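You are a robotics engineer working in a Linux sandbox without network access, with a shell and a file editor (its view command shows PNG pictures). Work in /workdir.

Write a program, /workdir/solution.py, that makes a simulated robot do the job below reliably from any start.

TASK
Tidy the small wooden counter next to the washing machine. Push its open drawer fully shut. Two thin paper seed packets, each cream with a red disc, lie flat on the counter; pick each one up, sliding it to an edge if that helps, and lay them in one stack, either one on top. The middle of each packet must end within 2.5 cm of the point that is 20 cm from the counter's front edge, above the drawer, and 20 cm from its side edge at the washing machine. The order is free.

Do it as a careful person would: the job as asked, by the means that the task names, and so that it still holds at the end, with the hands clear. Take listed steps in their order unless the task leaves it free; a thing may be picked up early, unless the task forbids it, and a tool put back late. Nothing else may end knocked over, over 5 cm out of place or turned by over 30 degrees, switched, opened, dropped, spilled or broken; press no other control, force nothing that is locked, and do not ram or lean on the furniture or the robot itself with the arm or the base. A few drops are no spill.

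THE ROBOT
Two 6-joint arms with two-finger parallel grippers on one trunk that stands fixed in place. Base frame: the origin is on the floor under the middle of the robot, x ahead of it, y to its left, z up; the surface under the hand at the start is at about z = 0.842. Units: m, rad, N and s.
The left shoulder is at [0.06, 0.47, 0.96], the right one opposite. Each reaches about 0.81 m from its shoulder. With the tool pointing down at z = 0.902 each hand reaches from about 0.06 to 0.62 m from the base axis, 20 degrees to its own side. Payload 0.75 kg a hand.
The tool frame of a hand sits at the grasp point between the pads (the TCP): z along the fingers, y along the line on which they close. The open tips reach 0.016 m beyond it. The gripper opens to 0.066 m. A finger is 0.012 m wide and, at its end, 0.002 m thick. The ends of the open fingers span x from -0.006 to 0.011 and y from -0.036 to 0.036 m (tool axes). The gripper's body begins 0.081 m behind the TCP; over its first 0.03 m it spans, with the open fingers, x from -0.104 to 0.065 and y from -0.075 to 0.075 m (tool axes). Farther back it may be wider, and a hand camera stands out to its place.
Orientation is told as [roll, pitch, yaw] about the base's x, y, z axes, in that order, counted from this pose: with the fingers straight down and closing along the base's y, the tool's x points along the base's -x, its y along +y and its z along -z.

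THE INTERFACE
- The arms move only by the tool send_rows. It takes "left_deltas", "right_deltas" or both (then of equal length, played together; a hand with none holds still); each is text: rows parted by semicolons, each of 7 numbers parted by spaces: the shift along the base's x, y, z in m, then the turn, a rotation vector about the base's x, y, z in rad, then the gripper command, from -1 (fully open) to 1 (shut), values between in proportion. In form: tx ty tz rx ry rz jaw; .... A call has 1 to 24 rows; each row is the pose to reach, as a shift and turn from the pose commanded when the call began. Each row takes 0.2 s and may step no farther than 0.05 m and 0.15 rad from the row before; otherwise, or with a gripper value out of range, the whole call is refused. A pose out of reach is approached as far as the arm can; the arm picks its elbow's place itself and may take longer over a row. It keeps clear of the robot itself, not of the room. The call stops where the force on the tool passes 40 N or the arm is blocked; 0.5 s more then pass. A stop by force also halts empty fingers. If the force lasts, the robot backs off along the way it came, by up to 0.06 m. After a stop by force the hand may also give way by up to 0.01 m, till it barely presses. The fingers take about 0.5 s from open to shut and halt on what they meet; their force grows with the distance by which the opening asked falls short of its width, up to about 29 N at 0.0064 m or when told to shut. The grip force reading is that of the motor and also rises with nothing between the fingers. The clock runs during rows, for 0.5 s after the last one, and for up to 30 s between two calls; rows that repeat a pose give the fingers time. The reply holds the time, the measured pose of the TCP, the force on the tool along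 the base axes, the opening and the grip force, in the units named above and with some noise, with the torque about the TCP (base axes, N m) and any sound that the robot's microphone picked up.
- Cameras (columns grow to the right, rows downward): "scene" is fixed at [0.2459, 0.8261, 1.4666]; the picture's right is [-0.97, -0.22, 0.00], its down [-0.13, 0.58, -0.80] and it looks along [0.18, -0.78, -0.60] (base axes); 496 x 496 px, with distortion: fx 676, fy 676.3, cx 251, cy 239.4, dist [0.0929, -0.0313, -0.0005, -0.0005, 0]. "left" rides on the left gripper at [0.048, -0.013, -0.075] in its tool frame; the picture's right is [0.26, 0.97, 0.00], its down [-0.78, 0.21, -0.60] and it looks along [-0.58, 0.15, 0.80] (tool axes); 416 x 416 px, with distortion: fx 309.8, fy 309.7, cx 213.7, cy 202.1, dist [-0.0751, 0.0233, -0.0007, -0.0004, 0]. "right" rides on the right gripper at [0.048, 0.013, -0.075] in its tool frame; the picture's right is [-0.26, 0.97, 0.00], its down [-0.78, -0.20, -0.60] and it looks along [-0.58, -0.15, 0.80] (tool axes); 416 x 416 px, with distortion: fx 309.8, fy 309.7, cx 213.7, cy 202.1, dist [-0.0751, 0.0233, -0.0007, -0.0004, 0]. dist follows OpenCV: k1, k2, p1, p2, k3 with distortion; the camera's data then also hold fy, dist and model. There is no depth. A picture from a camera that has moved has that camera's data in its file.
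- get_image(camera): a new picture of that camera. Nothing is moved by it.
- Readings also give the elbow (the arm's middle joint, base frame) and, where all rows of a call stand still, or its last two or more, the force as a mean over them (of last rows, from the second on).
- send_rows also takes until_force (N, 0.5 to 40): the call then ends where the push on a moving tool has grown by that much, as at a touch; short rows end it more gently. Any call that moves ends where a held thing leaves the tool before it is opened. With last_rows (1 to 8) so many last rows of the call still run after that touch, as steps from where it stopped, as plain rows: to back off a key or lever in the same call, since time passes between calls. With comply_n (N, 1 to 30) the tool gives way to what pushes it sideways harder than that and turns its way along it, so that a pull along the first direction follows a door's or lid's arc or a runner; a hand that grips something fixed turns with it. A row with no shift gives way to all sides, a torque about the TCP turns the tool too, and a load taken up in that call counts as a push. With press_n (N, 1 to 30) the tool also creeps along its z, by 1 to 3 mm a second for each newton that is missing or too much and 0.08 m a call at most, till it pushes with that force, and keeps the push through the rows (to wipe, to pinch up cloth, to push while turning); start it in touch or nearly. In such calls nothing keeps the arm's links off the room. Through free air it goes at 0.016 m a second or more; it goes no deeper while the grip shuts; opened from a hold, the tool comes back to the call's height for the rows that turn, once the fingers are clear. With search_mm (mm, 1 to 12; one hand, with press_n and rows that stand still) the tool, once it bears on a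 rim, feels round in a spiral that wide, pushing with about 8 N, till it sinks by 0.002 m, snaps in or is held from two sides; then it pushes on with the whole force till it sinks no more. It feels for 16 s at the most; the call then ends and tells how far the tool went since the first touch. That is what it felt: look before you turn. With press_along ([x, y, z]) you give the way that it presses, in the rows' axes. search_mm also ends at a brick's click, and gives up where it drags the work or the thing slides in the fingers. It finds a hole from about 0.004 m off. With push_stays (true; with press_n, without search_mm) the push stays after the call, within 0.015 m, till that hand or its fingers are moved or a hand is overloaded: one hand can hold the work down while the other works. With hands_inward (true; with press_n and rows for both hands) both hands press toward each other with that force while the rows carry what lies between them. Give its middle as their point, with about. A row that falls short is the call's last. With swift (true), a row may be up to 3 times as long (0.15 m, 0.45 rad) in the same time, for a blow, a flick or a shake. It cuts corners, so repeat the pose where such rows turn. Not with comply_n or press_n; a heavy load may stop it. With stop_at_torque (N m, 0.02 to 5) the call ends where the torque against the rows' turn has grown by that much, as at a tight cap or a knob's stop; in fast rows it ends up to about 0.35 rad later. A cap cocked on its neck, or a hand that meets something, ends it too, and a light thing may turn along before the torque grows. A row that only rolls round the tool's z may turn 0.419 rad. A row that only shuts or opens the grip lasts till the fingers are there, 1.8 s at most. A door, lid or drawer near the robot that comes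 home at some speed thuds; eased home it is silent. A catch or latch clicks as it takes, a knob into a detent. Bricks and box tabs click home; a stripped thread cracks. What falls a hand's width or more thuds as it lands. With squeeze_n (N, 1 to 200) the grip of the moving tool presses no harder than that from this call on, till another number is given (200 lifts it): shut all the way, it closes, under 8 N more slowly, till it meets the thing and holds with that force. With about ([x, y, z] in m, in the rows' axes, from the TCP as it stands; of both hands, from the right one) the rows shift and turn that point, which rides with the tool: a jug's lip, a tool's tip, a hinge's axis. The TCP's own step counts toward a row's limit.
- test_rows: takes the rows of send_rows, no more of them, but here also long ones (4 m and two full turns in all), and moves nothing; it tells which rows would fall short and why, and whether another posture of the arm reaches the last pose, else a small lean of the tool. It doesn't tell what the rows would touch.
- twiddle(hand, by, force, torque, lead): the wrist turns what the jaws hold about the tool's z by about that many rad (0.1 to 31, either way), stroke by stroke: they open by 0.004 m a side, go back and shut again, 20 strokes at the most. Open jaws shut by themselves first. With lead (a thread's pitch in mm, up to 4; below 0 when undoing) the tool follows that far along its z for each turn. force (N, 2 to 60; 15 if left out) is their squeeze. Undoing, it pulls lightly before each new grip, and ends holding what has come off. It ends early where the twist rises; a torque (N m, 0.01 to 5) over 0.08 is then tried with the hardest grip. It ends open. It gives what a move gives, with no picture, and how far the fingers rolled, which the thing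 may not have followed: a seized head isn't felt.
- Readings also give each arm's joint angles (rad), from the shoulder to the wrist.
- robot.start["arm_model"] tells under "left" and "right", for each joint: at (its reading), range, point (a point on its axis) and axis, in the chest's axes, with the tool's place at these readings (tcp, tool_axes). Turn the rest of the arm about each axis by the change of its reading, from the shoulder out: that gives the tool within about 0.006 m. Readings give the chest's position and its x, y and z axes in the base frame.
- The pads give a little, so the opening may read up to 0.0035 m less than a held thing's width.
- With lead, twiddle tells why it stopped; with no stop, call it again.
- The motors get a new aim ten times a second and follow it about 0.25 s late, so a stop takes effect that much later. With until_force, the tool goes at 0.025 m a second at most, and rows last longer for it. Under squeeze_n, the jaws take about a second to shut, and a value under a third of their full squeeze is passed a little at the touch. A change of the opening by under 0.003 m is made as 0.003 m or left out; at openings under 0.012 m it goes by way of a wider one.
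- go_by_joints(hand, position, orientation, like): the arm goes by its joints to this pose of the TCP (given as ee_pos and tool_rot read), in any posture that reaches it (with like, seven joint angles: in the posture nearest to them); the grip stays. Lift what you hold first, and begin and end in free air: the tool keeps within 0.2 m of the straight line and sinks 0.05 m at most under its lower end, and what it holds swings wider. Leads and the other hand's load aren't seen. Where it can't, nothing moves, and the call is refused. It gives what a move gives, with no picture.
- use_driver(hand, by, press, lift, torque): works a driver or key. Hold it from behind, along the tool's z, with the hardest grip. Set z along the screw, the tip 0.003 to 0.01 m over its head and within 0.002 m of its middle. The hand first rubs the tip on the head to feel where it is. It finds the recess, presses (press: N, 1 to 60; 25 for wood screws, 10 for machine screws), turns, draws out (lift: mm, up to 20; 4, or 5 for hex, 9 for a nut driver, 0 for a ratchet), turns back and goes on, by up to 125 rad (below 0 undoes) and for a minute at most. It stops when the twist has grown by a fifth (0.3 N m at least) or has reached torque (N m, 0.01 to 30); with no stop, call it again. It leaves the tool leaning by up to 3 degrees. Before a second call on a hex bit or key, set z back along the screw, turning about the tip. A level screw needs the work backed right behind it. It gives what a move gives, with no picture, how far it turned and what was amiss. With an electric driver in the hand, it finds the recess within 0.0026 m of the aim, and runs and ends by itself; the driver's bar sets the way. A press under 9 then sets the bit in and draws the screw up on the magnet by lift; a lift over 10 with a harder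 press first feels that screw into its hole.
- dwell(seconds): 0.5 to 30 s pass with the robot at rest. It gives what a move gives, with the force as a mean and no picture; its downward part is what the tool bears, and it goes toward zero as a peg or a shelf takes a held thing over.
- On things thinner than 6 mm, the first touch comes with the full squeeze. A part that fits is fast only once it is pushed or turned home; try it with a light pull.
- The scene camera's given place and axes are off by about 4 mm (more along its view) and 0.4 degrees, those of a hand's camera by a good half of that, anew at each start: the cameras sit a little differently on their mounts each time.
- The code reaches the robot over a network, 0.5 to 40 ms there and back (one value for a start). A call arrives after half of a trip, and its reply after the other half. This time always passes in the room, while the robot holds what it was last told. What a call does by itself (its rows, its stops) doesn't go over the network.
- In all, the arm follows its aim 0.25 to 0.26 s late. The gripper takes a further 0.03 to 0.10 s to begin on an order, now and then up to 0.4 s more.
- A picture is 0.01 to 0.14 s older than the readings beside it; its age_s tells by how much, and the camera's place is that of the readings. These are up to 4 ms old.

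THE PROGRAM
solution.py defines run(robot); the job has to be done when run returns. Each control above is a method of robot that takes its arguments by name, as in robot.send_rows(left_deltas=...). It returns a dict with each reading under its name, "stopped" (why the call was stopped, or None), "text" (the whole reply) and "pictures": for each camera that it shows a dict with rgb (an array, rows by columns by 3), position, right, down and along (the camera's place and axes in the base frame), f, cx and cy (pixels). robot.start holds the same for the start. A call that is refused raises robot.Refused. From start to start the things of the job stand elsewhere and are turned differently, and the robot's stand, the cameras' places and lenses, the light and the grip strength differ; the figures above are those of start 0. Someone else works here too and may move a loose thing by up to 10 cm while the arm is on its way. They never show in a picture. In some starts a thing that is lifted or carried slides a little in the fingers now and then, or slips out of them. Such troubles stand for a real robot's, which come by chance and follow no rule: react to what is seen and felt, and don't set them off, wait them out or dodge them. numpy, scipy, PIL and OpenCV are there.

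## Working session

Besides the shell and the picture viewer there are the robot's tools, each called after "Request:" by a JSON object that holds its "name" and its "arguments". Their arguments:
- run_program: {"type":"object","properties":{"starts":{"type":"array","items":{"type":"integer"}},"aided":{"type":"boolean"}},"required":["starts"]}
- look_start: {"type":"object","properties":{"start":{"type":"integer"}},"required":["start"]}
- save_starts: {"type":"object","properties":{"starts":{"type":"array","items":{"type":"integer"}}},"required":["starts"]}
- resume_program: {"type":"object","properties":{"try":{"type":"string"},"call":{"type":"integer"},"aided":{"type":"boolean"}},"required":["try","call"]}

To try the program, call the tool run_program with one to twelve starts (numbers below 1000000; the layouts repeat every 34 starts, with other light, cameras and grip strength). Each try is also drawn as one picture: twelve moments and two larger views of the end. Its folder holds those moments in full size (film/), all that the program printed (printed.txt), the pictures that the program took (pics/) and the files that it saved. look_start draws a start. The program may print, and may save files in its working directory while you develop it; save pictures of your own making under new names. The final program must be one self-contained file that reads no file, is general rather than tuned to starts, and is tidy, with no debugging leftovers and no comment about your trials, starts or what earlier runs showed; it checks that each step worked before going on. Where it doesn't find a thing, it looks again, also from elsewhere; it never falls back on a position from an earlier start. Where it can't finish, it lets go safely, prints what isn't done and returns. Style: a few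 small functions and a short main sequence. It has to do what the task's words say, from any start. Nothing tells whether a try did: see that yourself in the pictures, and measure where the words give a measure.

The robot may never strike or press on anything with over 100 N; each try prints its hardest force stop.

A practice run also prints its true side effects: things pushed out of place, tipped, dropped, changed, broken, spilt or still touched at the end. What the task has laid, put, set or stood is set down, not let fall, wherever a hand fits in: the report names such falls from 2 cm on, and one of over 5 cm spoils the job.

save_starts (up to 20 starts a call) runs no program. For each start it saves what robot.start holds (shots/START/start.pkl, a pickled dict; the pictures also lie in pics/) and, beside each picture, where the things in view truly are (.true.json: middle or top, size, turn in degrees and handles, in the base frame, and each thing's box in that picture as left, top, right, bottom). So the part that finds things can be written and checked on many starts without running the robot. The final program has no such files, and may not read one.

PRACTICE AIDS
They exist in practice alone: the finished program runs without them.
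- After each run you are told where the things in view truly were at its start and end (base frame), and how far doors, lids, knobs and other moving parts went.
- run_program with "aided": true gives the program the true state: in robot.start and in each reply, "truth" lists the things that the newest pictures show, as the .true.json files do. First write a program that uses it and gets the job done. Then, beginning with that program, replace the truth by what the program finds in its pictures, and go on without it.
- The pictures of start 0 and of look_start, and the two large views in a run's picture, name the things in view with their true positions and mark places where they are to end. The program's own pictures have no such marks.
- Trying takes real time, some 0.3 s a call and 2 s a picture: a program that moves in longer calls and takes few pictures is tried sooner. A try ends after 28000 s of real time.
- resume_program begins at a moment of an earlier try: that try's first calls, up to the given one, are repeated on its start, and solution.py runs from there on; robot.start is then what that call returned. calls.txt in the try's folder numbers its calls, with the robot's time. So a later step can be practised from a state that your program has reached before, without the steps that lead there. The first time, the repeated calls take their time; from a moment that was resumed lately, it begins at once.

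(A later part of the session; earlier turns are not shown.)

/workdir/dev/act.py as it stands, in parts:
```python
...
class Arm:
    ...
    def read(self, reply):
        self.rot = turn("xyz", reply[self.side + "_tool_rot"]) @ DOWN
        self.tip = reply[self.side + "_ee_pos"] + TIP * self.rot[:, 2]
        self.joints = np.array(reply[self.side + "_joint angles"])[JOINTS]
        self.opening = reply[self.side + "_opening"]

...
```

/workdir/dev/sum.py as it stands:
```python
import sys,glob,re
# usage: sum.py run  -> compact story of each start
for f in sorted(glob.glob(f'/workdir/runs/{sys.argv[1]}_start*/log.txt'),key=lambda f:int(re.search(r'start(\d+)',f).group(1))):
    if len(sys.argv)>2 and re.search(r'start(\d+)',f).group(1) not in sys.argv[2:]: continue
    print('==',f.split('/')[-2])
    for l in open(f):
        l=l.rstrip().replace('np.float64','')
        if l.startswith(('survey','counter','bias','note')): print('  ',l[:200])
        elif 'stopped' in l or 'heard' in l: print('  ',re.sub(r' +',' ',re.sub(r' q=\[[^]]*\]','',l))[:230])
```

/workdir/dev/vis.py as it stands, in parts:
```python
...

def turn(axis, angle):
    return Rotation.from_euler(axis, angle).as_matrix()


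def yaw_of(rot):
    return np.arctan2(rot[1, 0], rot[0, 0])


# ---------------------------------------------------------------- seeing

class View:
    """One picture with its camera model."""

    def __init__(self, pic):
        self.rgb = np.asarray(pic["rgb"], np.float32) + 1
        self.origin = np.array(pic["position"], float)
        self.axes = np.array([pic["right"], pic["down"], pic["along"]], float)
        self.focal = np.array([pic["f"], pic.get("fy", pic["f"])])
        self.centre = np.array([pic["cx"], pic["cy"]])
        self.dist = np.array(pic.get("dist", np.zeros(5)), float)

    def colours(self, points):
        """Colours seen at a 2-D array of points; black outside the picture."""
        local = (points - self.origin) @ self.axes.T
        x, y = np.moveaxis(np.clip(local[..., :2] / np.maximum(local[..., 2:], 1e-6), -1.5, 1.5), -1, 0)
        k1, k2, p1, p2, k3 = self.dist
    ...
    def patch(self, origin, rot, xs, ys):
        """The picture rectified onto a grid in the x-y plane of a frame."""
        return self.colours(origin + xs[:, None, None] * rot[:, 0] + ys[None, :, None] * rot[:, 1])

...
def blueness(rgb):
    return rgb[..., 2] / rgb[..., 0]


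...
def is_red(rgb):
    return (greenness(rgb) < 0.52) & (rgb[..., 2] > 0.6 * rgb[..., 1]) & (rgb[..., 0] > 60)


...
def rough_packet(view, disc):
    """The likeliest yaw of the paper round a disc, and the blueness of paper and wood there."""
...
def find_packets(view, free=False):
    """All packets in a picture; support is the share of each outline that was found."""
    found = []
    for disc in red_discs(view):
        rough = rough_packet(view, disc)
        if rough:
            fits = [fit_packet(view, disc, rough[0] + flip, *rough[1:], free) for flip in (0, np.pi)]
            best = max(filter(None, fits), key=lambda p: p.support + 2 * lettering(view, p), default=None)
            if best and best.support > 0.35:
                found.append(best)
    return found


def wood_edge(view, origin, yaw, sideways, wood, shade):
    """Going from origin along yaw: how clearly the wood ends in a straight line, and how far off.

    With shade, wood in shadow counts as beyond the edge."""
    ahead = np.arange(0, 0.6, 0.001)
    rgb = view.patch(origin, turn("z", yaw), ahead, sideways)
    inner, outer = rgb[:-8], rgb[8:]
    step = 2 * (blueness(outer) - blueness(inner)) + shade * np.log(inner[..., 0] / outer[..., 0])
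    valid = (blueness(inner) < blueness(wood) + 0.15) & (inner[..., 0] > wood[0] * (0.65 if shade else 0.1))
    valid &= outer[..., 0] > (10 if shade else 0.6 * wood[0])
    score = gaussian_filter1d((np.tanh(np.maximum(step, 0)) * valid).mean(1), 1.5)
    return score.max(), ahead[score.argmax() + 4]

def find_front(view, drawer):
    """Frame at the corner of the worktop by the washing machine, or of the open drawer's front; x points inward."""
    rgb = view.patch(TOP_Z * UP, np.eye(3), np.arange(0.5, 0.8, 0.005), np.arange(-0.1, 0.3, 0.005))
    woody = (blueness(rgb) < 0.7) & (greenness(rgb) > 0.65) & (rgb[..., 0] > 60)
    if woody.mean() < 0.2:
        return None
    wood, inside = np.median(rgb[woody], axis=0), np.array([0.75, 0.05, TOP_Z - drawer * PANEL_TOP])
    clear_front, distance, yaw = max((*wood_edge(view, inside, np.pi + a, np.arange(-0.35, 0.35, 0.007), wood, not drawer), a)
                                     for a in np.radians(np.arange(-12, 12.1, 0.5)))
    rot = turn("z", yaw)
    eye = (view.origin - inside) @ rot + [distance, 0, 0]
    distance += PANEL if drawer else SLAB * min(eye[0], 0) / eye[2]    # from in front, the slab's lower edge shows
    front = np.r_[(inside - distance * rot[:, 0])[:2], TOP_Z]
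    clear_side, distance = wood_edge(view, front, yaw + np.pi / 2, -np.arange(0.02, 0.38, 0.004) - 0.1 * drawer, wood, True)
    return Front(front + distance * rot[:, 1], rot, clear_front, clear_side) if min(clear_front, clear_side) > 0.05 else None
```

```bash
cd /workdir && python3 dev/sum.py 017 | grep -E "==|survey|bias \[|bias touch|thud" | cut -c1-150 | awk '/==/{printf "\n%s\n",$0;next}{gsub(/ +/," ");printf "%s;",$0}' | sed 's/survey/\n S/g' | cut -c1-150 | grep -vE "S 0 \[\[-(9|10)[0-9], -13" | head -120
```

```text
== 017_start13
 13 44.4 l shut_drawer:355 n=24 tip=[0.4143 0.1341 0.7726] h=0 d=46 F=[0 0 0] o=0.0 g=0 heard: thud stopped in row 23 (left hand): the force on the; 
 S 0 [[-91, 108, -1, (1.0)], [-99, -134, -3, (1.0)]]; bias [ -9. -2. -10.] was [-9. 0. 0.]; bias touch -1.4 sight 8.7; 
 S 1 [[-1, 4, 6, (1.0)], [-98, -134, -3, (1.0)]]; bias [-9. 1. -5.] was [-9. -2. -1.]; bias touch 3.1 sight 8.1; 
 S 1 [[-1, 4, 6, (1.0)], [-184, -73, -2, (0.8)]]; 
 S 2 [[-5, 7, 5, (0.66)]];
== 017_start14
 14 44.9 l shut_drawer:355 n=19 tip=[0.4184 0.1454 0.7739] h=0 d=46 F=[-30 17 16] o=0.0 g=25 heard: thud; 
 S 0 [[-91, 111, -1, (0.97)], [-99, -128, -4, (0.99)]]; bias [-1. -9. -1.] was [0. 0. 0.]; bias touch 2.1 sight 2.8; 
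 S 0 [[-99, -128, -4, (0.99)], [-186, 56, 1, (0.7)]]; 
 S 1 [[1, 4, -1, (0.98)], [-99, -128, -4, (1.0)]]; bias [-1. -8. 1.] was [-1. -9. 2.]; bias touch 10.6 sight 9.2; 
 S 1 [[1, 4, -1, (0.98)], [-183, -74, 6, (0.73)]]; 
 S 2 [[-2, 7, 0, (0.84)]];
== 017_start15
 15 46.3 l shut_drawer:355 n=18 tip=[0.4802 0.1692 0.7737] h=1 d=46 F=[-3 3 2] o=0.0 g=0 heard: thud stopped in row 8 (left hand): the force on the; 
 S 0 [[-89, 109, -1, (0.6)], [-100, -138, -4, (0.96)]]; bias [ 5. -13. -7.] was [13. 0. 0.]; bias touch 1.1 sight 7.9; 
 S 1 [[1, 0, -2, (0.75)], [-100, -138, -4, (0.95)]]; bias [ 6. -7. -6.] was [ 5. -13. 1.]; bias touch 0.1 sight 6.3; 
 S 1 [[1, 0, -2, (0.73)], [-188, -69, 1, (0.67)]]; 
 S 2 [[-8, 9, 1, (0.56)]]; bias [ 2. -10. -4.] was [ 6. -7. 0.]; bias touch -1.0 sight 2.7; 
 S 2 [[-1, 1, 3, (0.62)]];
== 017_start16
 
 S 0 [[-89, 110, -1, (1.0)], [-99, -133, -3, (1.0)]]; bias [ 6. -17. -1.] was [10. 0. 0.]; 
 S 0 [[-89, 110, -1, (1.0)], [-99, -133, -3, (1.0)]]; bias [ 6. -17. 1.] was [ 6. -17. -0.]; bias touch 1.9 sight 1.3; 
 S 1 [[4, 3, -2, (0.99)], [-99, -133, -3, (1.0)]]; bias [ 3. -13. -3.] was [ 6. -17. 2.]; bias touch -0.4 sight 2.6; 
 S 1 [[4, 3, -2, (0.99)], [-187, -70, 5, (0.76)]]; 
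 S 2 [[-10, 10, 0, (0.67)]]; bias [ 1. -16. -2.] was [ 3. -13. -0.]; bias touch -1.1 sight 0.5; 
 S 2 [[-2, 4, 0, (0.68)]];
== 017_start18
 14 44.8 l shut_drawer:355 n=18 tip=[0.4724 0.2016 0.7745] h=1 d=45 F=[0 1 1] o=0.0 g=0 heard: thud stopped in row 16 (left hand): the force on the; 
 S 0 [[-90, 110, -1, (1.0)], [-99, -129, -3, (1.0)]]; bias [ -5. -10. 1.] was [-3. 0. 0.]; bias touch 2.4 sight 1.0; 
 S 0 [[-99, -129, -3, (1.0)], [-186, 57, 0, (0.79)]]; 
 S 1 [[1, 4, 0, (1.0)], [-99, -129, -3, (1.0)]]; bias [ -7. -10. 2.] was [ -5. -10. 2.]; bias touch 3.0 sight 0.7; 
 S 1 [[1, 4, 0, (1.0)], [-185, -72, 1, (0.77)]]; 
 S 2 [[-2, 5, 0, (0.87)]];
== 017_start19
 13 42.7 l shut_drawer:355 n=20 tip=[0.4108 0.1478 0.7745] h=-1 d=45 F=[ 1 -5 0] o=0.0 g=0 heard: thud stopped in row 12 (left hand): the force on ; 
 S 0 [[-91, 109, -1, (1.0)], [-102, -132, -3, (1.0)]]; bias [-16. -8. -3.] was [-14. 0. 0.]; bias touch 0.1 sight 3.4; 
 S 1 [[-1, 3, 5, (1.0)], [-102, -132, -3, (1.0)]]; bias [-14. -7. 3.] was [-16. -8. 0.]; bias touch 5.5 sight 2.8; 
 S 1 [[-1, 3, 5, (1.0)], [-186, -70, -1, (0.75)]]; 
 S 2 [[-2, 4, 6, (0.86)]];
== 017_start20
 
 S 0 [[-90, 111, -1, (1.0)], [-100, -130, -3, (0.99)]]; bias [ 1. 6. -3.] was [11. 0. 0.]; bias touch -1.5 sight 1.9; 
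 S 1 [[-3, 1, 1, (0.96)], [-100, -130, -3, (0.99)]]; bias [ 4. 6. -6.] was [ 1. 6. -2.]; bias touch -3.5 sight 2.2; 
 S 1 [[-3, 1, 1, (0.96)], [-187, -72, 0, (0.74)]]; 
 S 2 [[-1, 1, 1, (0.92)]];
== 017_start21
 14 46.1 l shut_drawer:355 n=12 tip=[0.4318 0.2093 0.7715] h=-1 d=46 F=[ 2 -2 0] o=0.0 g=0 heard: thud stopped in row 8 (left hand): the force on t; 
 S 0 [[-88, 109, -1, (0.97)], [-99, -135, -4, (0.99)]]; bias [ 1. -3. -5.] was [11. 0. 0.]; bias touch -0.7 sight 4.2; 
 S 1 [[-4, -1, 0, (0.98)], [-99, -135, -4, (0.98)]]; bias [ 4. 1. -6.] was [ 1. -3. -1.]; bias touch -1.8 sight 4.0; 
 S 1 [[-4, -1, 0, (0.98)], [-187, -71, 1, (0.73)]]; 
 S 2 [[1, 1, 2, (0.68)]];
== 017_start22
 
 S 0 [[-90, 110, -1, (0.96)], [-100, -132, -3, (0.99)]]; bias [ 2. -17. -3.] was [3. 0. 0.]; 
 S 0 [[-90, 110, -1, (0.95)], [-100, -132, -3, (0.99)]]; bias [ 2. -17. -2.] was [ 2. -17. -0.]; bias touch 1.8 sight 3.4; 
 S 1 [[2, 0, -1, (0.99)], [-100, -132, -3, (0.99)]]; bias [ 0. -15. -2.] was [ 2. -17. 2.]; bias touch 1.2 sight 3.6; 
 S 1 [[2, 0, -2, (0.99)], [-188, -70, 2, (0.71)]]; 
 S 2 [[-11, 6, -1, (0.67)]]; bias [ -2. -16. -2.] was [ 0. -15. 1.]; bias touch -0.1 sight 1.8; 
 S 2 [[-6, 3, 0, (0.67)]];
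== 017_start23
 
 S 0 [[-90, 111, -1, (0.99)], [-100, -131, -4, (1.0)]]; bias [ -3. -13. -2.] was [3. 0. 0.]; bias touch -1.6 sight -0.0; 
 S 1 [[1, -1, 1, (0.99)], [-100, -131, -4, (1.0)]]; bias [ -1. -13. 0.] was [ -3. -13. -2.]; bias touch 0.7 sight 0.2; 
 S 1 [[1, -1, 1, (0.99)], [-186, -73, 0, (0.73)]]; 
 S 2 [[2, 0, 2, (0.75)]];
== 017_start24
 13 45.4 l shut_drawer:355 n=24 tip=[0.4281 0.1933 0.7726] h=0 d=45 F=[-31 14 15] o=0.0 g=26 heard: thud; 
 S 0 [[-90, 109, -1, (1.0)], [-98, -132, -3, (1.0)]]; bias [-2. 4. -2.] was [2. 0. 0.]; bias touch 0.8 sight 2.7; 
 S 1 [[1, 6, 1, (0.99)], [-98, -132, -3, (1.0)]]; bias [-4. 4. -2.] was [-2. 4. 1.]; bias touch 0.9 sight 2.8; 
 S 1 [[1, 6, 1, (0.98)], [-186, -72, -1, (0.77)]]; 
 S 2 [[-3, 4, -1, (0.75)]];
== 017_start25
 
 S 0 [[-90, 110, -1, (1.0)], [-101, -128, -3, (0.93)]]; bias [-4. -9. -6.] was [2. 0. 0.]; bias touch -1.1 sight 5.0; 
 S 0 [[-101, -128, -3, (0.92)], [-185, 60, 0, (0.79)]]; 
 S 1 [[-2, -2, 4, (0.99)], [-101, -128, -3, (0.92)]]; bias [ -2. -12. -5.] was [-4. -9. -1.]; bias touch 0.8 sight 5.6; 
 S 1 [[-2, -2, 4, (0.99)], [-185, -73, -1, (0.79)]]; 
 S 2 [[-3, -1, 3, (0.76)]];
```

```bash
cd /workdir && ls runs/017_start13/pics | head -8 && cat runs/017_start13/pics/*019*scene*.json 2>/dev/null | head -c 600; echo; cat > dev/gap.py <<'E'
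import sys,glob,json,re,numpy as np
from PIL import Image
exec(open('/workdir/dev/vis.py').read())
def load(f):
    j=json.load(open(f[:-4]+'.json')); j['rgb']=np.array(Image.open(f).convert('RGB')); return View(j)
if __name__=='__main__':
  for d in sorted(glob.glob('runs/01[67]_start*')):
    fs=sorted(glob.glob(d+'/pics/*scene.png'))
    out=[]
    for f in fs[1:3]:
        v=load(f); a,b=find_front(v,True),find_front(v,False)
        out.append(f"{f[-13:-10]} "+(f"gap={(b.corner-a.corner)[0]*1000:5.0f} dy={(b.corner-a.corner)[1]*1000:4.0f} clear={a.a:.2f},{a.b:.2f},{b.a:.2f},{b.b:.2f}" if a and b else f"{a is None} {b is None}"))
    print(d[-8:],' | '.join(out))
E
python3 dev/gap.py
echo; grep -h "carry" runs/01[67]_start*/log.txt | grep -oE "o=[0-9.]+" | sort | uniq -c | sort -k2 | head -20
grep -h "shut_drawer" runs/01[67]_start*/log.txt | grep -oE "o=[0-9.]+" | sort | uniq -c | sort -k2 | head
```

```text
000_left.json
000_left.png
000_right.json
000_right.png
000_scene.json
000_scene.png
007_scene.json
007_scene.png

_start10 007 gap=  113 dy=   0 clear=0.40,0.46,0.45,0.46 | 028 gap=   16 dy=  -1 clear=0.37,0.46,0.54,0.46
_start11 007 gap=  111 dy=  -2 clear=0.51,0.40,0.18,0.39 | 027 gap=   16 dy=   1 clear=0.40,0.37,0.37,0.38
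_start12 007 gap=  114 dy=   1 clear=0.48,0.31,0.33,0.29 | 025 gap=   16 dy=   0 clear=0.41,0.20,0.42,0.30
6_start2 007 gap=  110 dy=   0 clear=0.61,0.30,0.19,0.29 | 025 gap=   13 dy=  -1 clear=0.48,0.17,0.44,0.28
6_start5 007 gap=  112 dy=   0 clear=0.61,0.36,0.53,0.36 | 027 gap=   13 dy=  -1 clear=0.50,0.34,0.41,0.36
6_start6 007 gap=  114 dy=   0 clear=0.39,0.56,0.31,0.56 | 027 gap=   18 dy=   2 clear=0.15,0.56,0.42,0.57
6_start8 007 gap=  115 dy=   1 clear=0.40,0.39,0.46,0.39 | 026 gap=   16 dy=  -1 clear=0.42,0.38,0.54,0.39
6_start9 007 gap=  110 dy=   0 clear=0.37,0.30,0.47,0.29 | 028 gap=   11 dy=   1 clear=0.38,0.18,0.39,0.28
_start13 007 gap=  110 dy=   1 clear=0.29,0.25,0.44,0.24 | 025 gap=   11 dy=   0 clear=0.35,0.12,0.40,0.23
_start14 007 gap=  113 dy=   2 clear=0.42,0.51,0.37,0.51 | 028 gap=   11 dy=  -2 clear=0.24,0.51,0.64,0.52
_start15 007 gap=  115 dy=   1 clear=0.34,0.29,0.28,0.29 | 028 gap=   17 dy=   1 clear=0.22,0.28,0.27,0.29
_start16 007 gap=  113 dy=   0 clear=0.37,0.60,0.46,0.60 | 029 gap=   14 dy=   0 clear=0.50,0.58,0.49,0.60
_start18 007 gap=  110 dy=   1 clear=0.49,0.46,0.53,0.46 | 027 gap=   12 dy=   0 clear=0.45,0.44,0.41,0.46
_start19 007 gap=  111 dy=  -3 clear=0.43,0.35,0.40,0.36 | 025 gap=   14 dy=  -4 clear=0.27,0.33,0.46,0.36
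_start20 007 gap=  111 dy=   0 clear=0.36,0.46,0.41,0.46 | 029 gap=   16 dy=   0 clear=0.36,0.46,0.47,0.46
_start21 007 gap=  112 dy=   0 clear=0.47,0.60,0.48,0.61 | 027 gap=   14 dy=   0 clear=0.19,0.60,0.73,0.60
_start22 007 gap=  113 dy=   0 clear=0.46,0.40,0.46,0.40 | 026 gap=   12 dy=  -3 clear=0.39,0.40,0.63,0.41
_start23 007 gap=  113 dy=   0 clear=0.47,0.54,0.43,0.54 | 027 gap=   13 dy=  -2 clear=0.33,0.55,0.56,0.54
_start24 007 gap=  111 dy=   1 clear=0.39,0.48,0.57,0.48 | 027 gap=   13 dy=   0 clear=0.45,0.46,0.40,0.47
_start25 007 gap=  112 dy=   0 clear=0.55,0.55,0.42,0.55 | 027 gap=   13 dy=   0 clear=0.48,0.54,0.44,0.55

      8 o=0.001
     17 o=0.0011
     27 o=0.0012
     45 o=0.0013
     31 o=0.0014
     15 o=0.0015
     20 o=0.0016
      4 o=0.0324
      2 o=0.0325
      2 o=0.033
     10 o=0.0331
     12 o=0.0332
     24 o=0.0333
     10 o=0.0334
     14 o=0.0335
      2 o=0.0337
      5 o=0.0654
     14 o=0.0655
     20 o=0.0656
     25 o=0.0657
    217 o=0.0
      3 o=0.0003
      1 o=0.0004
      2 o=0.0655
      4 o=0.0657
      4 o=0.0658
     14 o=0.0659
     12 o=0.066
      4 o=0.0661
```

```bash
cd /workdir && cat dev/occ.py | head -60; cat dev/kin.py | head -70; sed -n 1,45p runs/017_start22/log.txt | cut -c1-170
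```

```text
import numpy as np,cam,pickle,sys
from kin import *
from lib import aim
np.set_printoptions(precision=3,suppress=True,linewidth=200)
S=[]
for s in range(74):
    d=cam.load(s); A=cam.truth(s); top=[t for t in A if t['name']=='folding top'][0]['top']; c0=np.array([top[0]-0.23,top[1]+0.34,0.855])
    S.append((d['pictures']['scene'],c0))
def rect(c): return np.array([c+[a*0.045,b*0.03,0] for a in(-1,0,1) for b in(-1,0,1)])
def targets(c0): return dict(p1=rect(c0+[0.11,-0.09,0]),p2=rect(c0+[0.10,-0.33,0]),goal=rect(c0+[0.2,-0.2,0]),e1=rect(c0+[0.013,-0.14,0]),e2=rect(c0+[0.013,-0.27,0]),corner=rect(c0+[0.05,-0.03,0]))
if __name__=='__main__':
    for s,(p,c0) in enumerate(S):
        out={k:int((~((cam.proj(p,v)>2)&(cam.proj(p,v)<493)).all(1)).sum()) for k,v in targets(c0).items()}
        if any(out.values()): print(s,np.array(p['position']),out)
    P=np.array([p['position'] for p,_ in S]); print(P[np.argsort(P[:,0])][::4])
    m=cam.load(0)['arm_model']
    def links(side,p,R):
        K=Kin(m[side]); q=K.at.copy(); p0,R0,_=K.fk(q); w=Rotation.from_matrix(R@R0.T).as_rotvec()
        for t in np.linspace(0,1,30): q=K.ik(p0+(np.array(p)-p0)*t,Rotation.from_rotvec(w*t).as_matrix()@R0,q)
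        Rr=np.eye(3); t=np.zeros(3); P=[]
        for pp,a,dd in zip(K.pt,K.ax,q-K.at):
            P.append(Rr@pp+t); T=Rotation.from_rotvec(a*dd).as_matrix(); t=t+Rr@(pp-T@pp); Rr=Rr@T
        tcp,Rt,_=K.fk(q)
        caps=[(P[1],P[2],0.04),(P[2],P[4],0.04),(P[4],tcp-0.1*Rt[:,2],0.045),(tcp-0.1*Rt[:,2]-0.07*Rt[:,0],tcp-0.1*Rt[:,2]+0.04*Rt[:,0],0.04),(tcp-0.1*Rt[:,2]-0.05*Rt[:,1],tcp-0.1*Rt[:,2]+0.05*Rt[:,1],0.03),(tcp-0.08*Rt[:,2],tcp,0.025)]
        return q,[(a+(b-a)*t,r) for a,b,r in caps for t in np.linspace(0,1,8)]
    def hidden(balls):
        C=np.array([b for b,r in balls]); r=np.array([r for b,r in balls]); res={}
        for s,(p,c0) in enumerate(S):
            o=np.array(p['position'])
            for k,v in targets(c0).items():
                d=v-o; d/=np.linalg.norm(d,axis=1)[:,None]
                dist=np.linalg.norm(np.cross((C-o)[None],d[:,None]),axis=2)
                if ((dist<r).any(1)).sum()>2: res.setdefault(k,[]).append(s)
        return res
    for side,p,R in [('left',[0.23,0.18,0.96],(-50,50,90)),('left',[0.2,0.15,0.96],(-60,45,90)),('left',[0.15,0.1,0.96],(-75,45,90)),('left',[0.15,0.2,1.0],(-70,90,0)),('left',[0.1,0.2,0.96],(-80,90,0)),('left',[0.42,0.5,1.05],(0,50,90)),('left',[0.3,0.7,1.05],(45,50,90)),('left',[0.25,0.3,0.96],(-40,70,90)),
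                     ('right',[0.06,-0.24,1.0],(90,90,0)),('right',[0.15,-0.2,1.0],(70,90,0)),('right',[0.3,-0.45,1.0],(0,90,0)),('right',[0.2,-0.15,0.96],(60,45,-90))]:
        q,b=links(side,p,aim(*R)); print(side,p,R,q,hidden(b))
import numpy as np
from scipy.spatial.transform import Rotation
JO=[0,1,3,4,5,6]
class Kin:
    def __init__(s,m,chest=np.array([0,0,0.96])):
        s.at=np.array(m['at'])[JO]; s.pt=np.array(m['point'])[JO]+chest; ax=np.array(m['axis'])[JO]; s.ax=ax/np.linalg.norm(ax,axis=1)[:,None]
        s.tcp=np.array(m['tcp'])+chest; s.R=Rotation.from_matrix(np.array(m['tool_axes']).T).as_matrix()
    def fk(s,q):
        R=np.eye(3); t=np.zeros(3); P=[];A=[]
        for p,a,d in zip(s.pt,s.ax,q-s.at):
            P.append(R@p+t); A.append(R@a)
            T=Rotation.from_rotvec(a*d).as_matrix(); t=t+R@(p-T@p); R=R@T
        tcp=R@s.tcp+t; P=np.array(P);A=np.array(A)
        return tcp,R@s.R,np.vstack([np.cross(A,tcp-P).T,A.T])
    def ik(s,p,R,q):
        q=q.copy()
        for i in range(20):
            a,B,J=s.fk(q); e=np.r_[p-a,Rotation.from_matrix(R@B.T).as_rotvec()]
            q+=np.linalg.solve(J.T@J+1e-6*np.eye(6),J.T@e)
        return q
  1    3.0 r park:325                           n=12 tip=[ 0.2946 -0.1354  0.9805] h=13 d=69 F=[ 8 15  3] o=0.0659 g=0 q=[ 1.82 -0.32  1.09] 
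  2    6.1 r park:325                           n=13 tip=[ 0.2395 -0.1905  0.971 ] h=53 d=53 F=[ 5 12  3] o=0.0659 g=0 q=[ 2.39 -0.14  0.56] 
  3    9.2 l park:325                           n=12 tip=[0.2721 0.1927 1.0243] h=-13 d=68 F=[  7 -14   6] o=0.0659 g=0 q=[ 1.92 -0.31  1.2 ] 
  4   12.4 l park:325                           n=13 tip=[0.2377 0.1916 0.9667] h=-52 d=54 F=[  5 -13   2] o=0.0659 g=0 q=[ 2.41 -0.17  0.55] 
  5 image scene [0.58, 0.28, 0.856] z=[0.855, 0.855, 0.855, 0.855] open=1.0 [0.57, 0.04, 0.856] z=[0.855, 0.855, 0.855, 0.855] open=1.0
  6   15.8 l shut_drawer:352                    n=13 tip=[0.2777 0.2015 0.9563] h=-22 d=54 F=[-2 13 -4] o=0.0 g=23 q=[ 2.32 -0.65  0.73] 
  7   18.7 l shut_drawer:352                    n=12 tip=[0.3133 0.2113 0.9446] h=1 d=66 F=[-8 11 -3] o=0.0 g=24 q=[ 2.07 -0.43  0.97] 
  8   21.9 l shut_drawer:353                    n=13 tip=[0.314  0.2131 0.7745] h=1 d=66 F=[ 0 -4  6] o=0.0 g=23 q=[ 2.28 -0.88  0.47] 
  9   26.6 l shut_drawer:355                    n=21 tip=[0.3461 0.2117 0.7741] h=-0 d=55 F=[ 1 -2  5] o=0.0 g=23 q=[ 2.28 -1.35  0.52] 
 10   31.2 l shut_drawer:355                    n=20 tip=[0.3799 0.2099 0.7745] h=-0 d=45 F=[-11  10   7] o=0.0 g=23 q=[ 2.26 -1.66  0.63] 
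 11   35.5 l shut_drawer:355                    n=19 tip=[0.4136 0.2099 0.7747] h=-0 d=45 F=[-11   7   7] o=0.0 g=23 q=[ 2.18 -1.7   0.6 ] 
 12   40.5 l shut_drawer:355                    n=22 tip=[0.4483 0.2103 0.7747] h=-0 d=45 F=[-12   7   8] o=0.0 g=23 q=[ 2.1  -1.7   0.55] 
 13   44.6 l shut_drawer:355                    n=18 tip=[0.4778 0.2108 0.7742] h=0 d=45 F=[-32  14  16] o=0.0 g=23 q=[ 2.01 -1.66  0.52] 
 14   45.5 l shut_drawer:355                    n=10 tip=[0.4772 0.21   0.7731] h=-0 d=46 F=[-15   4   7] o=0.0004 g=1 q=[ 2.01 -1.65  0.51] stopped in row 2 (left hand):
 15   47.3 l shut_drawer:358                    n= 6 tip=[0.4175 0.2124 0.7917] h=1 d=45 F=[  9  -8 -10] o=0.0 g=0 q=[ 2.18 -1.6   0.59] 
 16   49.4 l shut_drawer:359                    n= 8 tip=[0.4225 0.2052 0.9615] h=0 d=45 F=[  1   0 -10] o=0.0 g=0 q=[ 2.01 -0.92  0.77] 
 17   52.4 l shut_drawer:361>park:325           n=12 tip=[0.334  0.1972 0.9703] h=-27 d=43 F=[  9 -13  -1] o=0.0659 g=0 q=[ 2.35 -0.93  0.46] 
 18   55.3 l shut_drawer:361>park:325           n=12 tip=[0.2401 0.1885 0.9671] h=-52 d=53 F=[  2  -3 -11] o=0.0659 g=0 q=[ 2.4  -0.18  0.54] 
 19 image scene [0.58, 0.28, 0.856] z=[0.855, 0.855, 0.855, 0.855] open=1.0 [0.57, 0.04, 0.856] z=[0.855, 0.855, 0.855, 0.855] open=1.0
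counter [0.4717 0.382  0.855 ] 0.0 home [ 0.0055 -0.172  -0.0819]
 20 image scene [0.58, 0.28, 0.856] z=[0.855, 0.855, 0.855, 0.855] open=1.0 [0.57, 0.04, 0.856] z=[0.855, 0.855, 0.855, 0.855] open=1.0
    found [0.5716 0.05   0.8562] yaw=-3 s=0.99 [0.5822 0.2921 0.8562] yaw=-1 s=0.96
survey 0 [[-90, 110, -1, np.float64(0.96)], [-100, -132, -3, np.float64(0.99)]]
 21   58.6 l k_packets:450>slide:380>locate:370 n=12 tip=[0.5626 0.2915 0.9426] h=1 d=45 F=[-13   7   0] o=0.0659 g=0 q=[ 1.82 -0.78  0.49] 
 22   59.5 l k_packets:450>slide:380>locate:371 n= 2 tip=[0.5666 0.2919 0.9155] h=0 d=45 F=[ 2 -2  6] o=0.0659 g=0 q=[ 1.84 -0.89  0.42] 
 23 image left [0.58, 0.28, 0.856] z=[0.855, 0.855, 0.855, 0.855] open=1.0 [0.57, 0.04, 0.856] z=[0.855, 0.855, 0.855, 0.855] open=1.0
    found [0.5701 0.0334 0.8487] yaw=-3 s=0.95 [0.5844 0.2749 0.8531] yaw=-1 s=0.84
bias [  2. -17.  -3.] was [3. 0. 0.]
 24   60.6 l stack_packets:453>park:324         n= 2 tip=[0.5684 0.2911 0.9409] h=0 d=45 F=[  0   1 -10] o=0.0659 g=0 q=[ 1.8  -0.75  0.48] 
 25   63.5 l stack_packets:453>park:325         n=12 tip=[0.2415 0.1885 0.979 ] h=-51 d=51 F=[  8 -12   0] o=0.0659 g=0 q=[ 2.4  -0.22  0.54] 
 26 image scene [0.58, 0.28, 0.856] z=[0.855, 0.855, 0.855, 0.855] open=1.0 [0.57, 0.04, 0.856] z=[0.855, 0.855, 0.855, 0.855] open=1.0
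    found [0.5716 0.0501 0.8562] yaw=-3 s=0.99 [0.5822 0.292  0.8562] yaw=-1 s=0.95
survey 0 [[-90, 110, -1, np.float64(0.95)], [-100, -132, -3, np.float64(0.99)]]
 27   66.6 l k_packets:450>slide:380>locate:370 n=12 tip=[0.5603 0.2707 0.9435] h=0 d=46 F=[-14   8   0] o=0.0659 g=0 q=[ 1.78 -0.77  0.53] 
 28   67.5 l k_packets:450>slide:380>locate:371 n= 2 tip=[0.5646 0.2762 0.9153] h=0 d=45 F=[ 1 -2  7] o=0.0659 g=0 q=[ 1.82 -0.89  0.45] 
 29 image left [0.58, 0.28, 0.856] z=[0.855, 0.855, 0.855, 0.855] open=1.0 [0.57, 0.04, 0.856] z=[0.855, 0.855, 0.855, 0.855] open=1.0
    found [0.5698 0.0331 0.85  ] yaw=-3 s=0.94 [0.584  0.2749 0.8545] yaw=-2 s=0.87
bias [  2. -17.  -2.] was [  2. -17.  -0.]
 30   69.0 l stack_packets:450>slide:389        n= 4 tip=[0.584  0.2736 0.8874] h=0 d=50 F=[-15   8   2] o=0.0 g=26 q=[ 1.71 -0.71  0.47] 
 31   70.3 l stack_packets:450>slide:390        n= 4 tip=[0.5844 0.2764 0.8655] h=0 d=50 F=[ 3 -3  6] o=0.0 g=26 q=[ 1.72 -0.78  0.43] 
 32   72.1 l stack_packets:450>slide:391        n= 6 tip=[0.5864 0.2758 0.858 ] h=-0 d=49 F=[ 1 -3 10] o=0.0 g=26 q=[ 1.73 -0.84  0.4 ] 
bias touch 1.8 sight 3.4
 33   76.4 l stack_packets:450>slide:397        n=19 tip=[0.5015 0.2307 0.8583] h=1 d=49 F=[15 -4 11] o=0.0 g=26 q=[ 1.94 -1.09  0.5 ] 
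 34   77.5 l stack_packets:450>slide:397        n= 3 tip=[0.4918 0.2267 0.8585] h=1 d=49 F=[13 -5  8] o=0.0 g=26 q=[ 1.96 -1.07  0.52] 
 35   79.3 l stack_packets:450>slide:401        n= 5 tip=[0.4848 0.2246 0.8777] h=2 d=51 F=[ 2  0 -9] o=0.0 g=26 q=[ 1.94 -0.92  0.56] 
```

```bash
cd /workdir && cat > dev/handview.py <<'E'
import sys,glob,json,pickle,numpy as np
exec(open('/workdir/dev/vis.py').read())
np.set_printoptions(precision=0,suppress=True,linewidth=200)
for s in range(0,24):
    d=pickle.load(open(f'shots/{s}/start.pkl','rb'))
    t=json.load(open(glob.glob(f'shots/{s}/pics/*scene*.true.json')[0]))['things']
    top=[x for x in t if x['name']=='folding top'][0]['top']; c=np.array([top[0]-0.23,top[1]+0.34,0.855])
    P=[np.array(x['centre']) for x in t if x['name']=='seed packet']
    v=View(d['pictures']['left']); a,b=find_front(v,True),find_front(v,False)
    f=lambda r,o: 'None' if r is None else f"{(r.corner-c-o)[:2]*1000} {np.degrees(yaw_of(r.rot)):.0f}"
    pk=[min(((p.pos-q)*1000 for q in P),key=np.linalg.norm) for p in find_packets(v,True)]
    print(s,np.round(np.array(d['left_ee_pos'])*100),'drawer',f(a,[-0.11,0,0]),'counter',f(b,0),'packets',*pk)
E
python3 dev/handview.py
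```

```text
0 [ 37.  24. 105.] drawer [ 6. 10.] -2 counter [11. 16.] -4 packets [4. 6. 1.]
1 [ 34.  24. 103.] drawer [ -9. -12.] 4 counter [-8. -5.] 4 packets [-0.  5.  0.]
2 [ 35.  23. 105.] drawer [ 8. -0.] -4 counter [10. -5.] -4 packets [  5. -12.   0.]
3 [ 31.  17. 106.] drawer [15. 17.] -3 counter [16. 13.] -4 packets [12.  2.  2.]
4 [ 29.  20. 112.] drawer [14. 23.] -0 counter [17. 24.] -1 packets [12. 13. 10.]
5 [ 38.  25. 106.] drawer [ 5. -5.] -2 counter [ 7. -5.] -2 packets [ 6. -9. -2.]
6 [ 32.  14. 106.] drawer [ -5. -28.] 1 counter [ -7. -30.] 2 packets [  0. -19.  -1.]
7 [ 32.  16. 105.] drawer [-12. -11.] 2 counter [-14.  -9.] 3 packets [-6.  4. -4.]
8 [ 31.  17. 110.] drawer [  1. -15.] 0 counter [  2. -15.] 0 packets [  6. -13.  -0.]
9 [ 31.  18. 112.] drawer [-2. 11.] 0 counter [-1. 14.] 0 packets [ 0. 13. -0.]
10 [ 32.  14. 106.] drawer [20. 17.] -0 counter [26. 22.] -2 packets [18. -1. 17.]
11 [ 38.  22. 101.] drawer [118.  15.] -3 counter [10. 13.] -3 packets [4. 1. 5.]
12 [ 30.  18. 107.] drawer [-12. -20.] -0 counter [-13. -25.] 0 packets [ -9. -14.  -6.]
13 [ 30.  18. 111.] drawer [-19. -34.] 7 counter [-21. -25.] 8 packets [-8. -0. -5.]
14 [ 32.  16. 106.] drawer [15. -5.] -4 counter [ 20. -11.] -4 packets [ 10. -24.   7.]
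15 [ 32.  15. 106.] drawer [10.  5.] -4 counter [11. -3.] -4 packets [  6. -12.   1.]
16 [ 33.  13. 103.] drawer [ 8. 23.] 0 counter [16. 29.] -2 packets [ 9. 12.  7.]
17 [ 26.  13. 110.] drawer [ -3. -16.] 0 counter [ -2. -16.] 0 packets [  1. -13.  -1.] [ -3. -12.   4.]
18 [ 30.  19. 112.] drawer [12.  1.] -2 counter [20.  1.] -4 packets [ 10. -12.  11.]
19 [ 36.  21. 104.] drawer [ 97. -34.] 4 counter [-11. -27.] 4 packets [ -6. -17.   5.]
20 [ 26.  12. 109.] drawer [-12.  -4.] -0 counter [-10.  -2.] -2 packets [-8.  2. -6.] [-20.   5.  -0.]
21 [ 33.  26. 108.] drawer [-7. -7.] -2 counter [ -7. -10.] -2 packets [-8. -8. -5.]
22 [ 30.  19. 110.] drawer [ 4. 12.] 0 counter [ 8. 13.] -0 packets [7. 8. 5.] [12.  7. -4.]
23 [ 32.  15. 105.] drawer [-13. -26.] 0 counter [-13. -26.] 0 packets [ -9. -14.  -7.]
```

View /workdir/start0/pics/000_left.png

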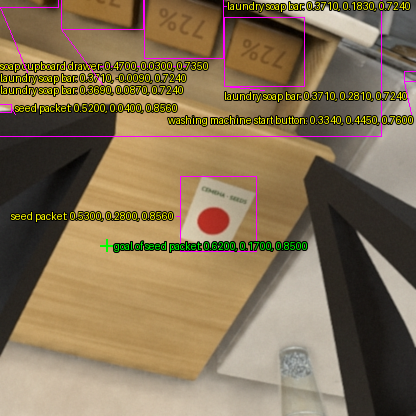

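```bash
cd /workdir && grep -nE "slide:39|slide:40|bias" runs/017_start14/log.txt | cut -c1-150; echo; for d in runs/01[67]_start*; do python3 - "$d" <<'E'
import re,sys
L=open(sys.argv[1]+'/log.txt').read().split('\n'); out=[]
for i,l in enumerate(L):
    if l.startswith('bias touch'):
        z=lambda l: float(re.search(r'tip=\[([^]]*)\]',l).group(1).split()[2])
        F=lambda l: re.search(r'F=\[([^]]*)\]',l).group(1).split()[2]
        j=i+1
        while 'slide:397' in L[j+1]: j+=1
        out.append(f"{(z(L[i-2])-.856)*1000:4.0f}>{(z(L[i-1])-.856)*1000:4.1f}(F{F(L[i-1])})>{(z(L[j])-.856)*1000:4.1f}")
print(sys.argv[1][-8:],' | '.join(out))
E
done
```

```text
29:bias [-1. -9. -1.] was [0. 0. 0.]
31: 26   62.8 l stack_packets:450>slide:390        n= 4 tip=[0.5229 0.2237 0.8654] h=0 d=50 F=[ 2 -3  6] o=0.0 g=24 q=[ 1.83 -0.92  0.52] 
32: 27   64.6 l stack_packets:450>slide:391        n= 6 tip=[0.5252 0.2232 0.8583] h=0 d=50 F=[ 1 -3 10] o=0.0 g=24 q=[ 1.84 -0.97  0.5 ] 
33:bias touch 2.1 sight 2.8
34: 28   69.3 l stack_packets:450>slide:397        n=21 tip=[0.4395 0.1741 0.8568] h=1 d=49 F=[11 -7 10] o=0.0 g=24 q=[ 1.96 -1.06  0.64] 
35: 29   70.5 l stack_packets:450>slide:397        n= 3 tip=[0.4309 0.1721 0.8568] h=1 d=50 F=[ 7 -2  7] o=0.0 g=24 q=[ 1.96 -1.04  0.65] 
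36: 30   72.0 l stack_packets:450>slide:401        n= 5 tip=[0.4254 0.1693 0.8801] h=1 d=51 F=[ 1  3 -9] o=0.0 g=24 q=[ 1.94 -0.93  0.7 ] 
46:bias grasp [-5. -8. -6.]
67:bias [-1. -8.  1.] was [-1. -9.  2.]
69: 55  108.5 l stack_packets:450>slide:390        n= 6 tip=[ 0.5126 -0.0151  0.8628] h=-22 d=50 F=[-13  20   1] o=0.0 g=26 q=[ 1.1  -0.55  0.69] 
70: 56  109.4 l stack_packets:450>slide:390        n= 2 tip=[ 0.5167 -0.0135  0.8641] h=-23 d=50 F=[-2  2 -6] o=0.0 g=26 q=[ 1.1  -0.54  0.68] 
71: 57  110.4 l stack_packets:450>slide:390        n= 2 tip=[ 0.514  -0.0181  0.8663] h=-23 d=49 F=[-1  2 -6] o=0.0 g=25 q=[ 1.09 -0.55  0.68] 
72: 58  112.1 l stack_packets:450>slide:391        n= 6 tip=[ 0.5164 -0.021   0.8668] h=-24 d=48 F=[  9 -13   1] o=0.0 g=27 q=[ 1.1  -0.57  0.65] 
73:bias touch 10.6 sight 9.2
74: 59  116.0 l stack_packets:450>slide:397        n=17 tip=[0.4401 0.0258 0.858 ] h=-22 d=45 F=[ 11 -12   8] o=0.0 g=26 q=[ 1.63 -1.03  0.51] 
75: 60  117.2 l stack_packets:450>slide:397        n= 3 tip=[0.4323 0.0322 0.858 ] h=-21 d=47 F=[ 7 -8  8] o=0.0 g=26 q=[ 1.63 -0.94  0.54] 
76: 61  118.8 l stack_packets:450>slide:401        n= 5 tip=[0.4284 0.035  0.8739] h=-20 d=49 F=[ 1  1 -8] o=0.0 g=26 q=[ 1.61 -0.82  0.59] 
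86:bias grasp [-4. -9. -3.]

_start10   13> 6.2(F10)> 6.0 |   14> 6.5(F9)> 5.5 |   19> 5.6(F8)> 5.5
_start11   12> 3.5(F10)> 4.7 |   11> 2.7(F8)> 3.2
_start12    5>-0.7(F10)>-1.5 |    6> 1.5(F10)> 0.4
6_start2    9> 0.7(F11)> 0.0 |    9>-0.1(F9)>-0.6
6_start5    4> 1.2(F10)> 0.7 |    1> 0.4(F9)> 0.4
6_start6    6> 2.4(F8)> 0.2 |   12> 7.5(F9)> 4.2
6_start8    9> 2.8(F10)> 0.6 |    9> 3.7(F9)> 1.6
6_start9    7> 0.5(F11)> 1.5 |    5>-2.1(F8)>-0.2
_start13    0>-1.2(F10)>-4.5 |    4> 3.3(F9)>-0.6
_start14    9> 2.3(F10)> 0.8 |   10>10.8(F1)> 2.0
_start15    3> 1.3(F10)> 2.3 |    4> 0.3(F9)> 1.3 |    7>-0.8(F9)>-0.7
_start16   12> 2.1(F11)> 3.4 |    7>-0.2(F10)> 1.5 |   10>-0.9(F9)>-0.8
_start18   13> 2.6(F10)> 2.1 |   14> 3.2(F10)> 2.5
_start19    7> 0.3(F10)>-2.6 |   14> 5.7(F8)> 2.1
_start20    8>-1.3(F10)>-0.9 |    4>-3.3(F10)>-2.1
_start21    6>-0.5(F9)>-0.3 |    4>-1.6(F10)>-1.0
_start22   10> 2.0(F10)> 2.5 |    9> 1.4(F9)> 1.9 |   10> 0.1(F9)> 0.0
_start23    9>-1.4(F10)>-2.8 |    9> 0.9(F8)>-0.8
_start24    7> 1.0(F10)> 1.2 |    8> 1.1(F8)> 1.0
_start25    4>-0.9(F10)>-3.0 |    4> 1.0(F8)>-0.6
```

```bash
cd /workdir && cp dev/act.py dev/act_v1.py && cp dev/vis.py dev/vis_v1.py && cp dev/dbg.py dev/dbg_v1.py && python3 - <<'E'
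s=open('dev/vis.py').read()
head=s[:s.index('def turn(axis')]
new_head='''"""Push the counter's drawer shut and stack the two seed packets on its worktop.

The scene camera gives the places of things relative to the counter; the hand's camera and the
fingertips' touch tie those to the arm's readings. Each packet is slid until one end overhangs the
front edge, pinched there and laid at the goal. After every step the counter is looked over afresh,
and the next step is chosen from what is seen.
"""
from collections import namedtuple
from itertools import chain

import cv2
import numpy as np
from scipy.ndimage import gaussian_filter1d
from scipy.optimize import least_squares
from scipy.spatial.transform import Rotation

# The furniture and the packets (m).
TOP_Z = 0.855                       # worktop height
SLAB = 0.020                        # thickness of the worktop
PANEL_TOP = 0.030                   # top of the drawer's front panel, below the worktop
PANEL = 0.018                       # thickness of that panel
HALF = np.array([0.045, 0.030])     # half length and width of a packet
PAPER = 0.0012                      # its thickness
DISC = np.array([0.0202, 0.0180])   # half axes of the printed disc
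DISC_AT = 0.0072                    # the disc's middle, along the packet from its middle

# The job (m). Depth counts from the counter's front edge, side leftward from its edge at the washing machine.
GOAL = (0.20, -0.20)                # depth and side of the stack
BRINK = 0.013                       # depth of a packet's middle when its end overhangs for the pinch
LANE = (-0.27, -0.14)               # the stretch of the front edge where the hand has room to pinch
BITE = 0.019                        # from a held packet's middle to the fingertips
REACH = 0.73                        # how far from the shoulder the fingertips press with ease

# The robot.
UP, STILL = np.array([0.0, 0.0, 1.0]), np.zeros(6)
DOWN = np.diag([-1.0, 1.0, -1.0])   # tool axes with the fingers straight down
TIP = 0.016                         # fingertips beyond the TCP
OPEN, AJAR, SHUT = -1.0, 0.0, 1.0
JOINTS = [0, 1, 3, 4, 5, 6]         # the readings that belong to moving joints
PLAY = np.array([3, 16, 9, 4, 3, 4]) / 1000     # how far friction makes each joint trail its command (rad)
PARKING = [(0.24, 0.19, -50), (0.16, 0.12, -72)]    # x, y and heading of the left hand out of the scene camera's way
PRESS = dict(press_n=4, press_along=[0, 0, -1])

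Packet = namedtuple("Packet", "pos rot support")    # support: share of its outline that was seen; 0 if only a guess
Front = namedtuple("Front", "corner rot")


class Trouble(Exception):
    """The job cannot go on."""


'''
s=new_head+s[len(head):]
s=s.replace('''    return np.arctan2(rot[1, 0], rot[0, 0])

''','''    return np.arctan2(rot[1, 0], rot[0, 0])


def apart(a, b):
    return np.linalg.norm((a - b)[:2])


def on_counter(counter, depth, side):
    return counter.corner + counter.rot @ [depth, side, PAPER]


def depth_and_side(counter, pos):
    return ((pos - counter.corner) @ counter.rot)[:2]


def skew(packet, counter):
    """Angle from the counter's depth to the packet's length, either end first."""
    return (yaw_of(counter.rot.T @ packet.rot) + np.pi / 2) % np.pi - np.pi / 2

''')
s=s.replace('''"""All packets in a picture; support is the share of each outline that was found."""''','''"""The two packets at most that a picture shows, the clearer one first."""''')
s=s.replace('''                found.append(best)
    return found
''','''                found.append(best)
    return sorted(found, key=lambda p: -p.support)[:2]


def packet_under(view, top):
    """The packet that top hides: the middle of the paper that shows lies halfway between the two."""
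    _, paper, wood = rough_packet(view, top.pos + DISC_AT * top.rot[:, 0]) or (0, 1, 1)
    grid = np.arange(-0.1, 0.1005, 0.001)
    rgb = view.patch(top.pos, np.eye(3), grid, grid)
    covered = (blueness(rgb) > (paper + wood) / 2) | is_red(rgb)
    covered[78:123, 78:123] = True
    outlines = cv2.findContours(covered.astype(np.uint8), cv2.RETR_EXTERNAL, cv2.CHAIN_APPROX_NONE)[0]
    area = cv2.moments(max(outlines, key=lambda outline: cv2.pointPolygonTest(outline, (100, 100), False)))
    middle = np.array([area["m01"], area["m10"]]) / area["m00"] * 0.001 + grid[0]
    return Packet(top.pos + 2 * np.r_[middle, 0], top.rot, 0)
''')
s=s.replace("return Front(front + distance * rot[:, 1], rot, clear_front, clear_side) if","return Front(front + distance * rot[:, 1], rot) if")
open('dev/vis.py','w').write(s)
E
cat > dev/under.py <<'E'
import sys,glob,json,re,numpy as np
sys.path.insert(0,'dev')
from gap import *
np.set_printoptions(precision=1,suppress=True,linewidth=200)
for d in sorted(glob.glob('runs/01[67]_start*')):
    fs=sorted(glob.glob(d+'/pics/*scene.png')); v=load(fs[-1])
    l=[l for l in open(d+'/log.txt') if 'image scene' in l][-1]
    T=[np.array(eval(x)) for x in re.findall(r'(\[[-0-9., ]*\]) z=',l)]
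    p=find_packets(v); u=packet_under(v,p[0])
    v1=load(fs[2]); q=find_packets(v1)
    print(d[-8:],len(p),'est',(u.pos-p[0].pos)[:2]*1000,'true +-',(T[0]-T[1])[:2]*1000,'lone',*[(packet_under(v1,x).pos-x.pos)[:2]*1000 for x in q])
E
python3 dev/under.py
```

```text
_start10 1 est [  0.8 -11.5] true +- [ 1. -9.] lone [-0.2 -1.5] [-0.2 -1.9]
_start11 1 est [ 3.8 -6.8] true +- [ 3. -9.] lone [-0.5  1.9] [ 52.7 -73.8]
_start12 1 est [5.9 2. ] true +- [5. 1.] lone [-0.2  0.9] [-0.6  1.3]
6_start2 1 est [-0.4  2.9] true +- [1. 2.] lone [-0.3  0.9] [ 53.9 -76.2]
6_start5 1 est [ 5.  -5.9] true +- [ 5. -4.] lone [-0.4 -2. ] [-0.4 -3.1]
6_start6 1 est [ 1.8 -5.2] true +- [ 3. -3.] lone [-0.2 -1.1] [ 0.  -2.1]
6_start8 1 est [ 6.  -7.4] true +- [ 6. -5.] lone [ 0.1 -2. ] [-0.5 -2.7]
6_start9 1 est [-2.6  2. ] true +- [-2.  1.] lone [-1.2  1.2] [-1.4  1.3]
_start13 1 est [ 2.6 -1.2] true +- [ 5. -4.] lone [-0.9  0.8] [-1.3  1. ]
_start14 1 est [ 4.6 -2. ] true +- [ 5. -2.] lone [-0.4 -1.3] [ 0.2 -1.5]
_start15 1 est [ 4.1 -7.9] true +- [ 4. -5.] lone [-0.7 -2.4] [-0.  -3.3]
_start16 1 est [ 2.1 -6.3] true +- [ 3. -5.] lone [-0.8 -1.6] [-0.7 -2.1]
_start18 1 est [4.6 1.4] true +- [6. 0.] lone [-0.7  0.8] [-0.2  0.6]
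_start19 1 est [4.7 1. ] true +- [4. 0.] lone [0.2 1. ] [0.2 0.8]
_start20 1 est [-1.1 -1.2] true +- [-2.  0.] lone [-0.1 -1.7] [-0.6 -1.1]
_start21 1 est [-4.6 -3.4] true +- [-4. -2.] lone [ 0.2 -1.1] [ 0.1 -1.2]
_start22 1 est [ 4.3 -6. ] true +- [ 4. -4.] lone [-0.2 -1.8] [ 0.1 -2.2]
_start23 1 est [ 4.3 -2.8] true +- [ 5. -1.] lone [-0.1 -0.9] [ 0.6 -1.5]
_start24 1 est [4.4 1.9] true +- [5. 2.] lone [-0.4  0.4] [-0.9  0.4]
_start25 1 est [ 3.4 -1.1] true +- [ 6. -2.] lone [-0.6  0.5] [ 49.8 -74.4]
```

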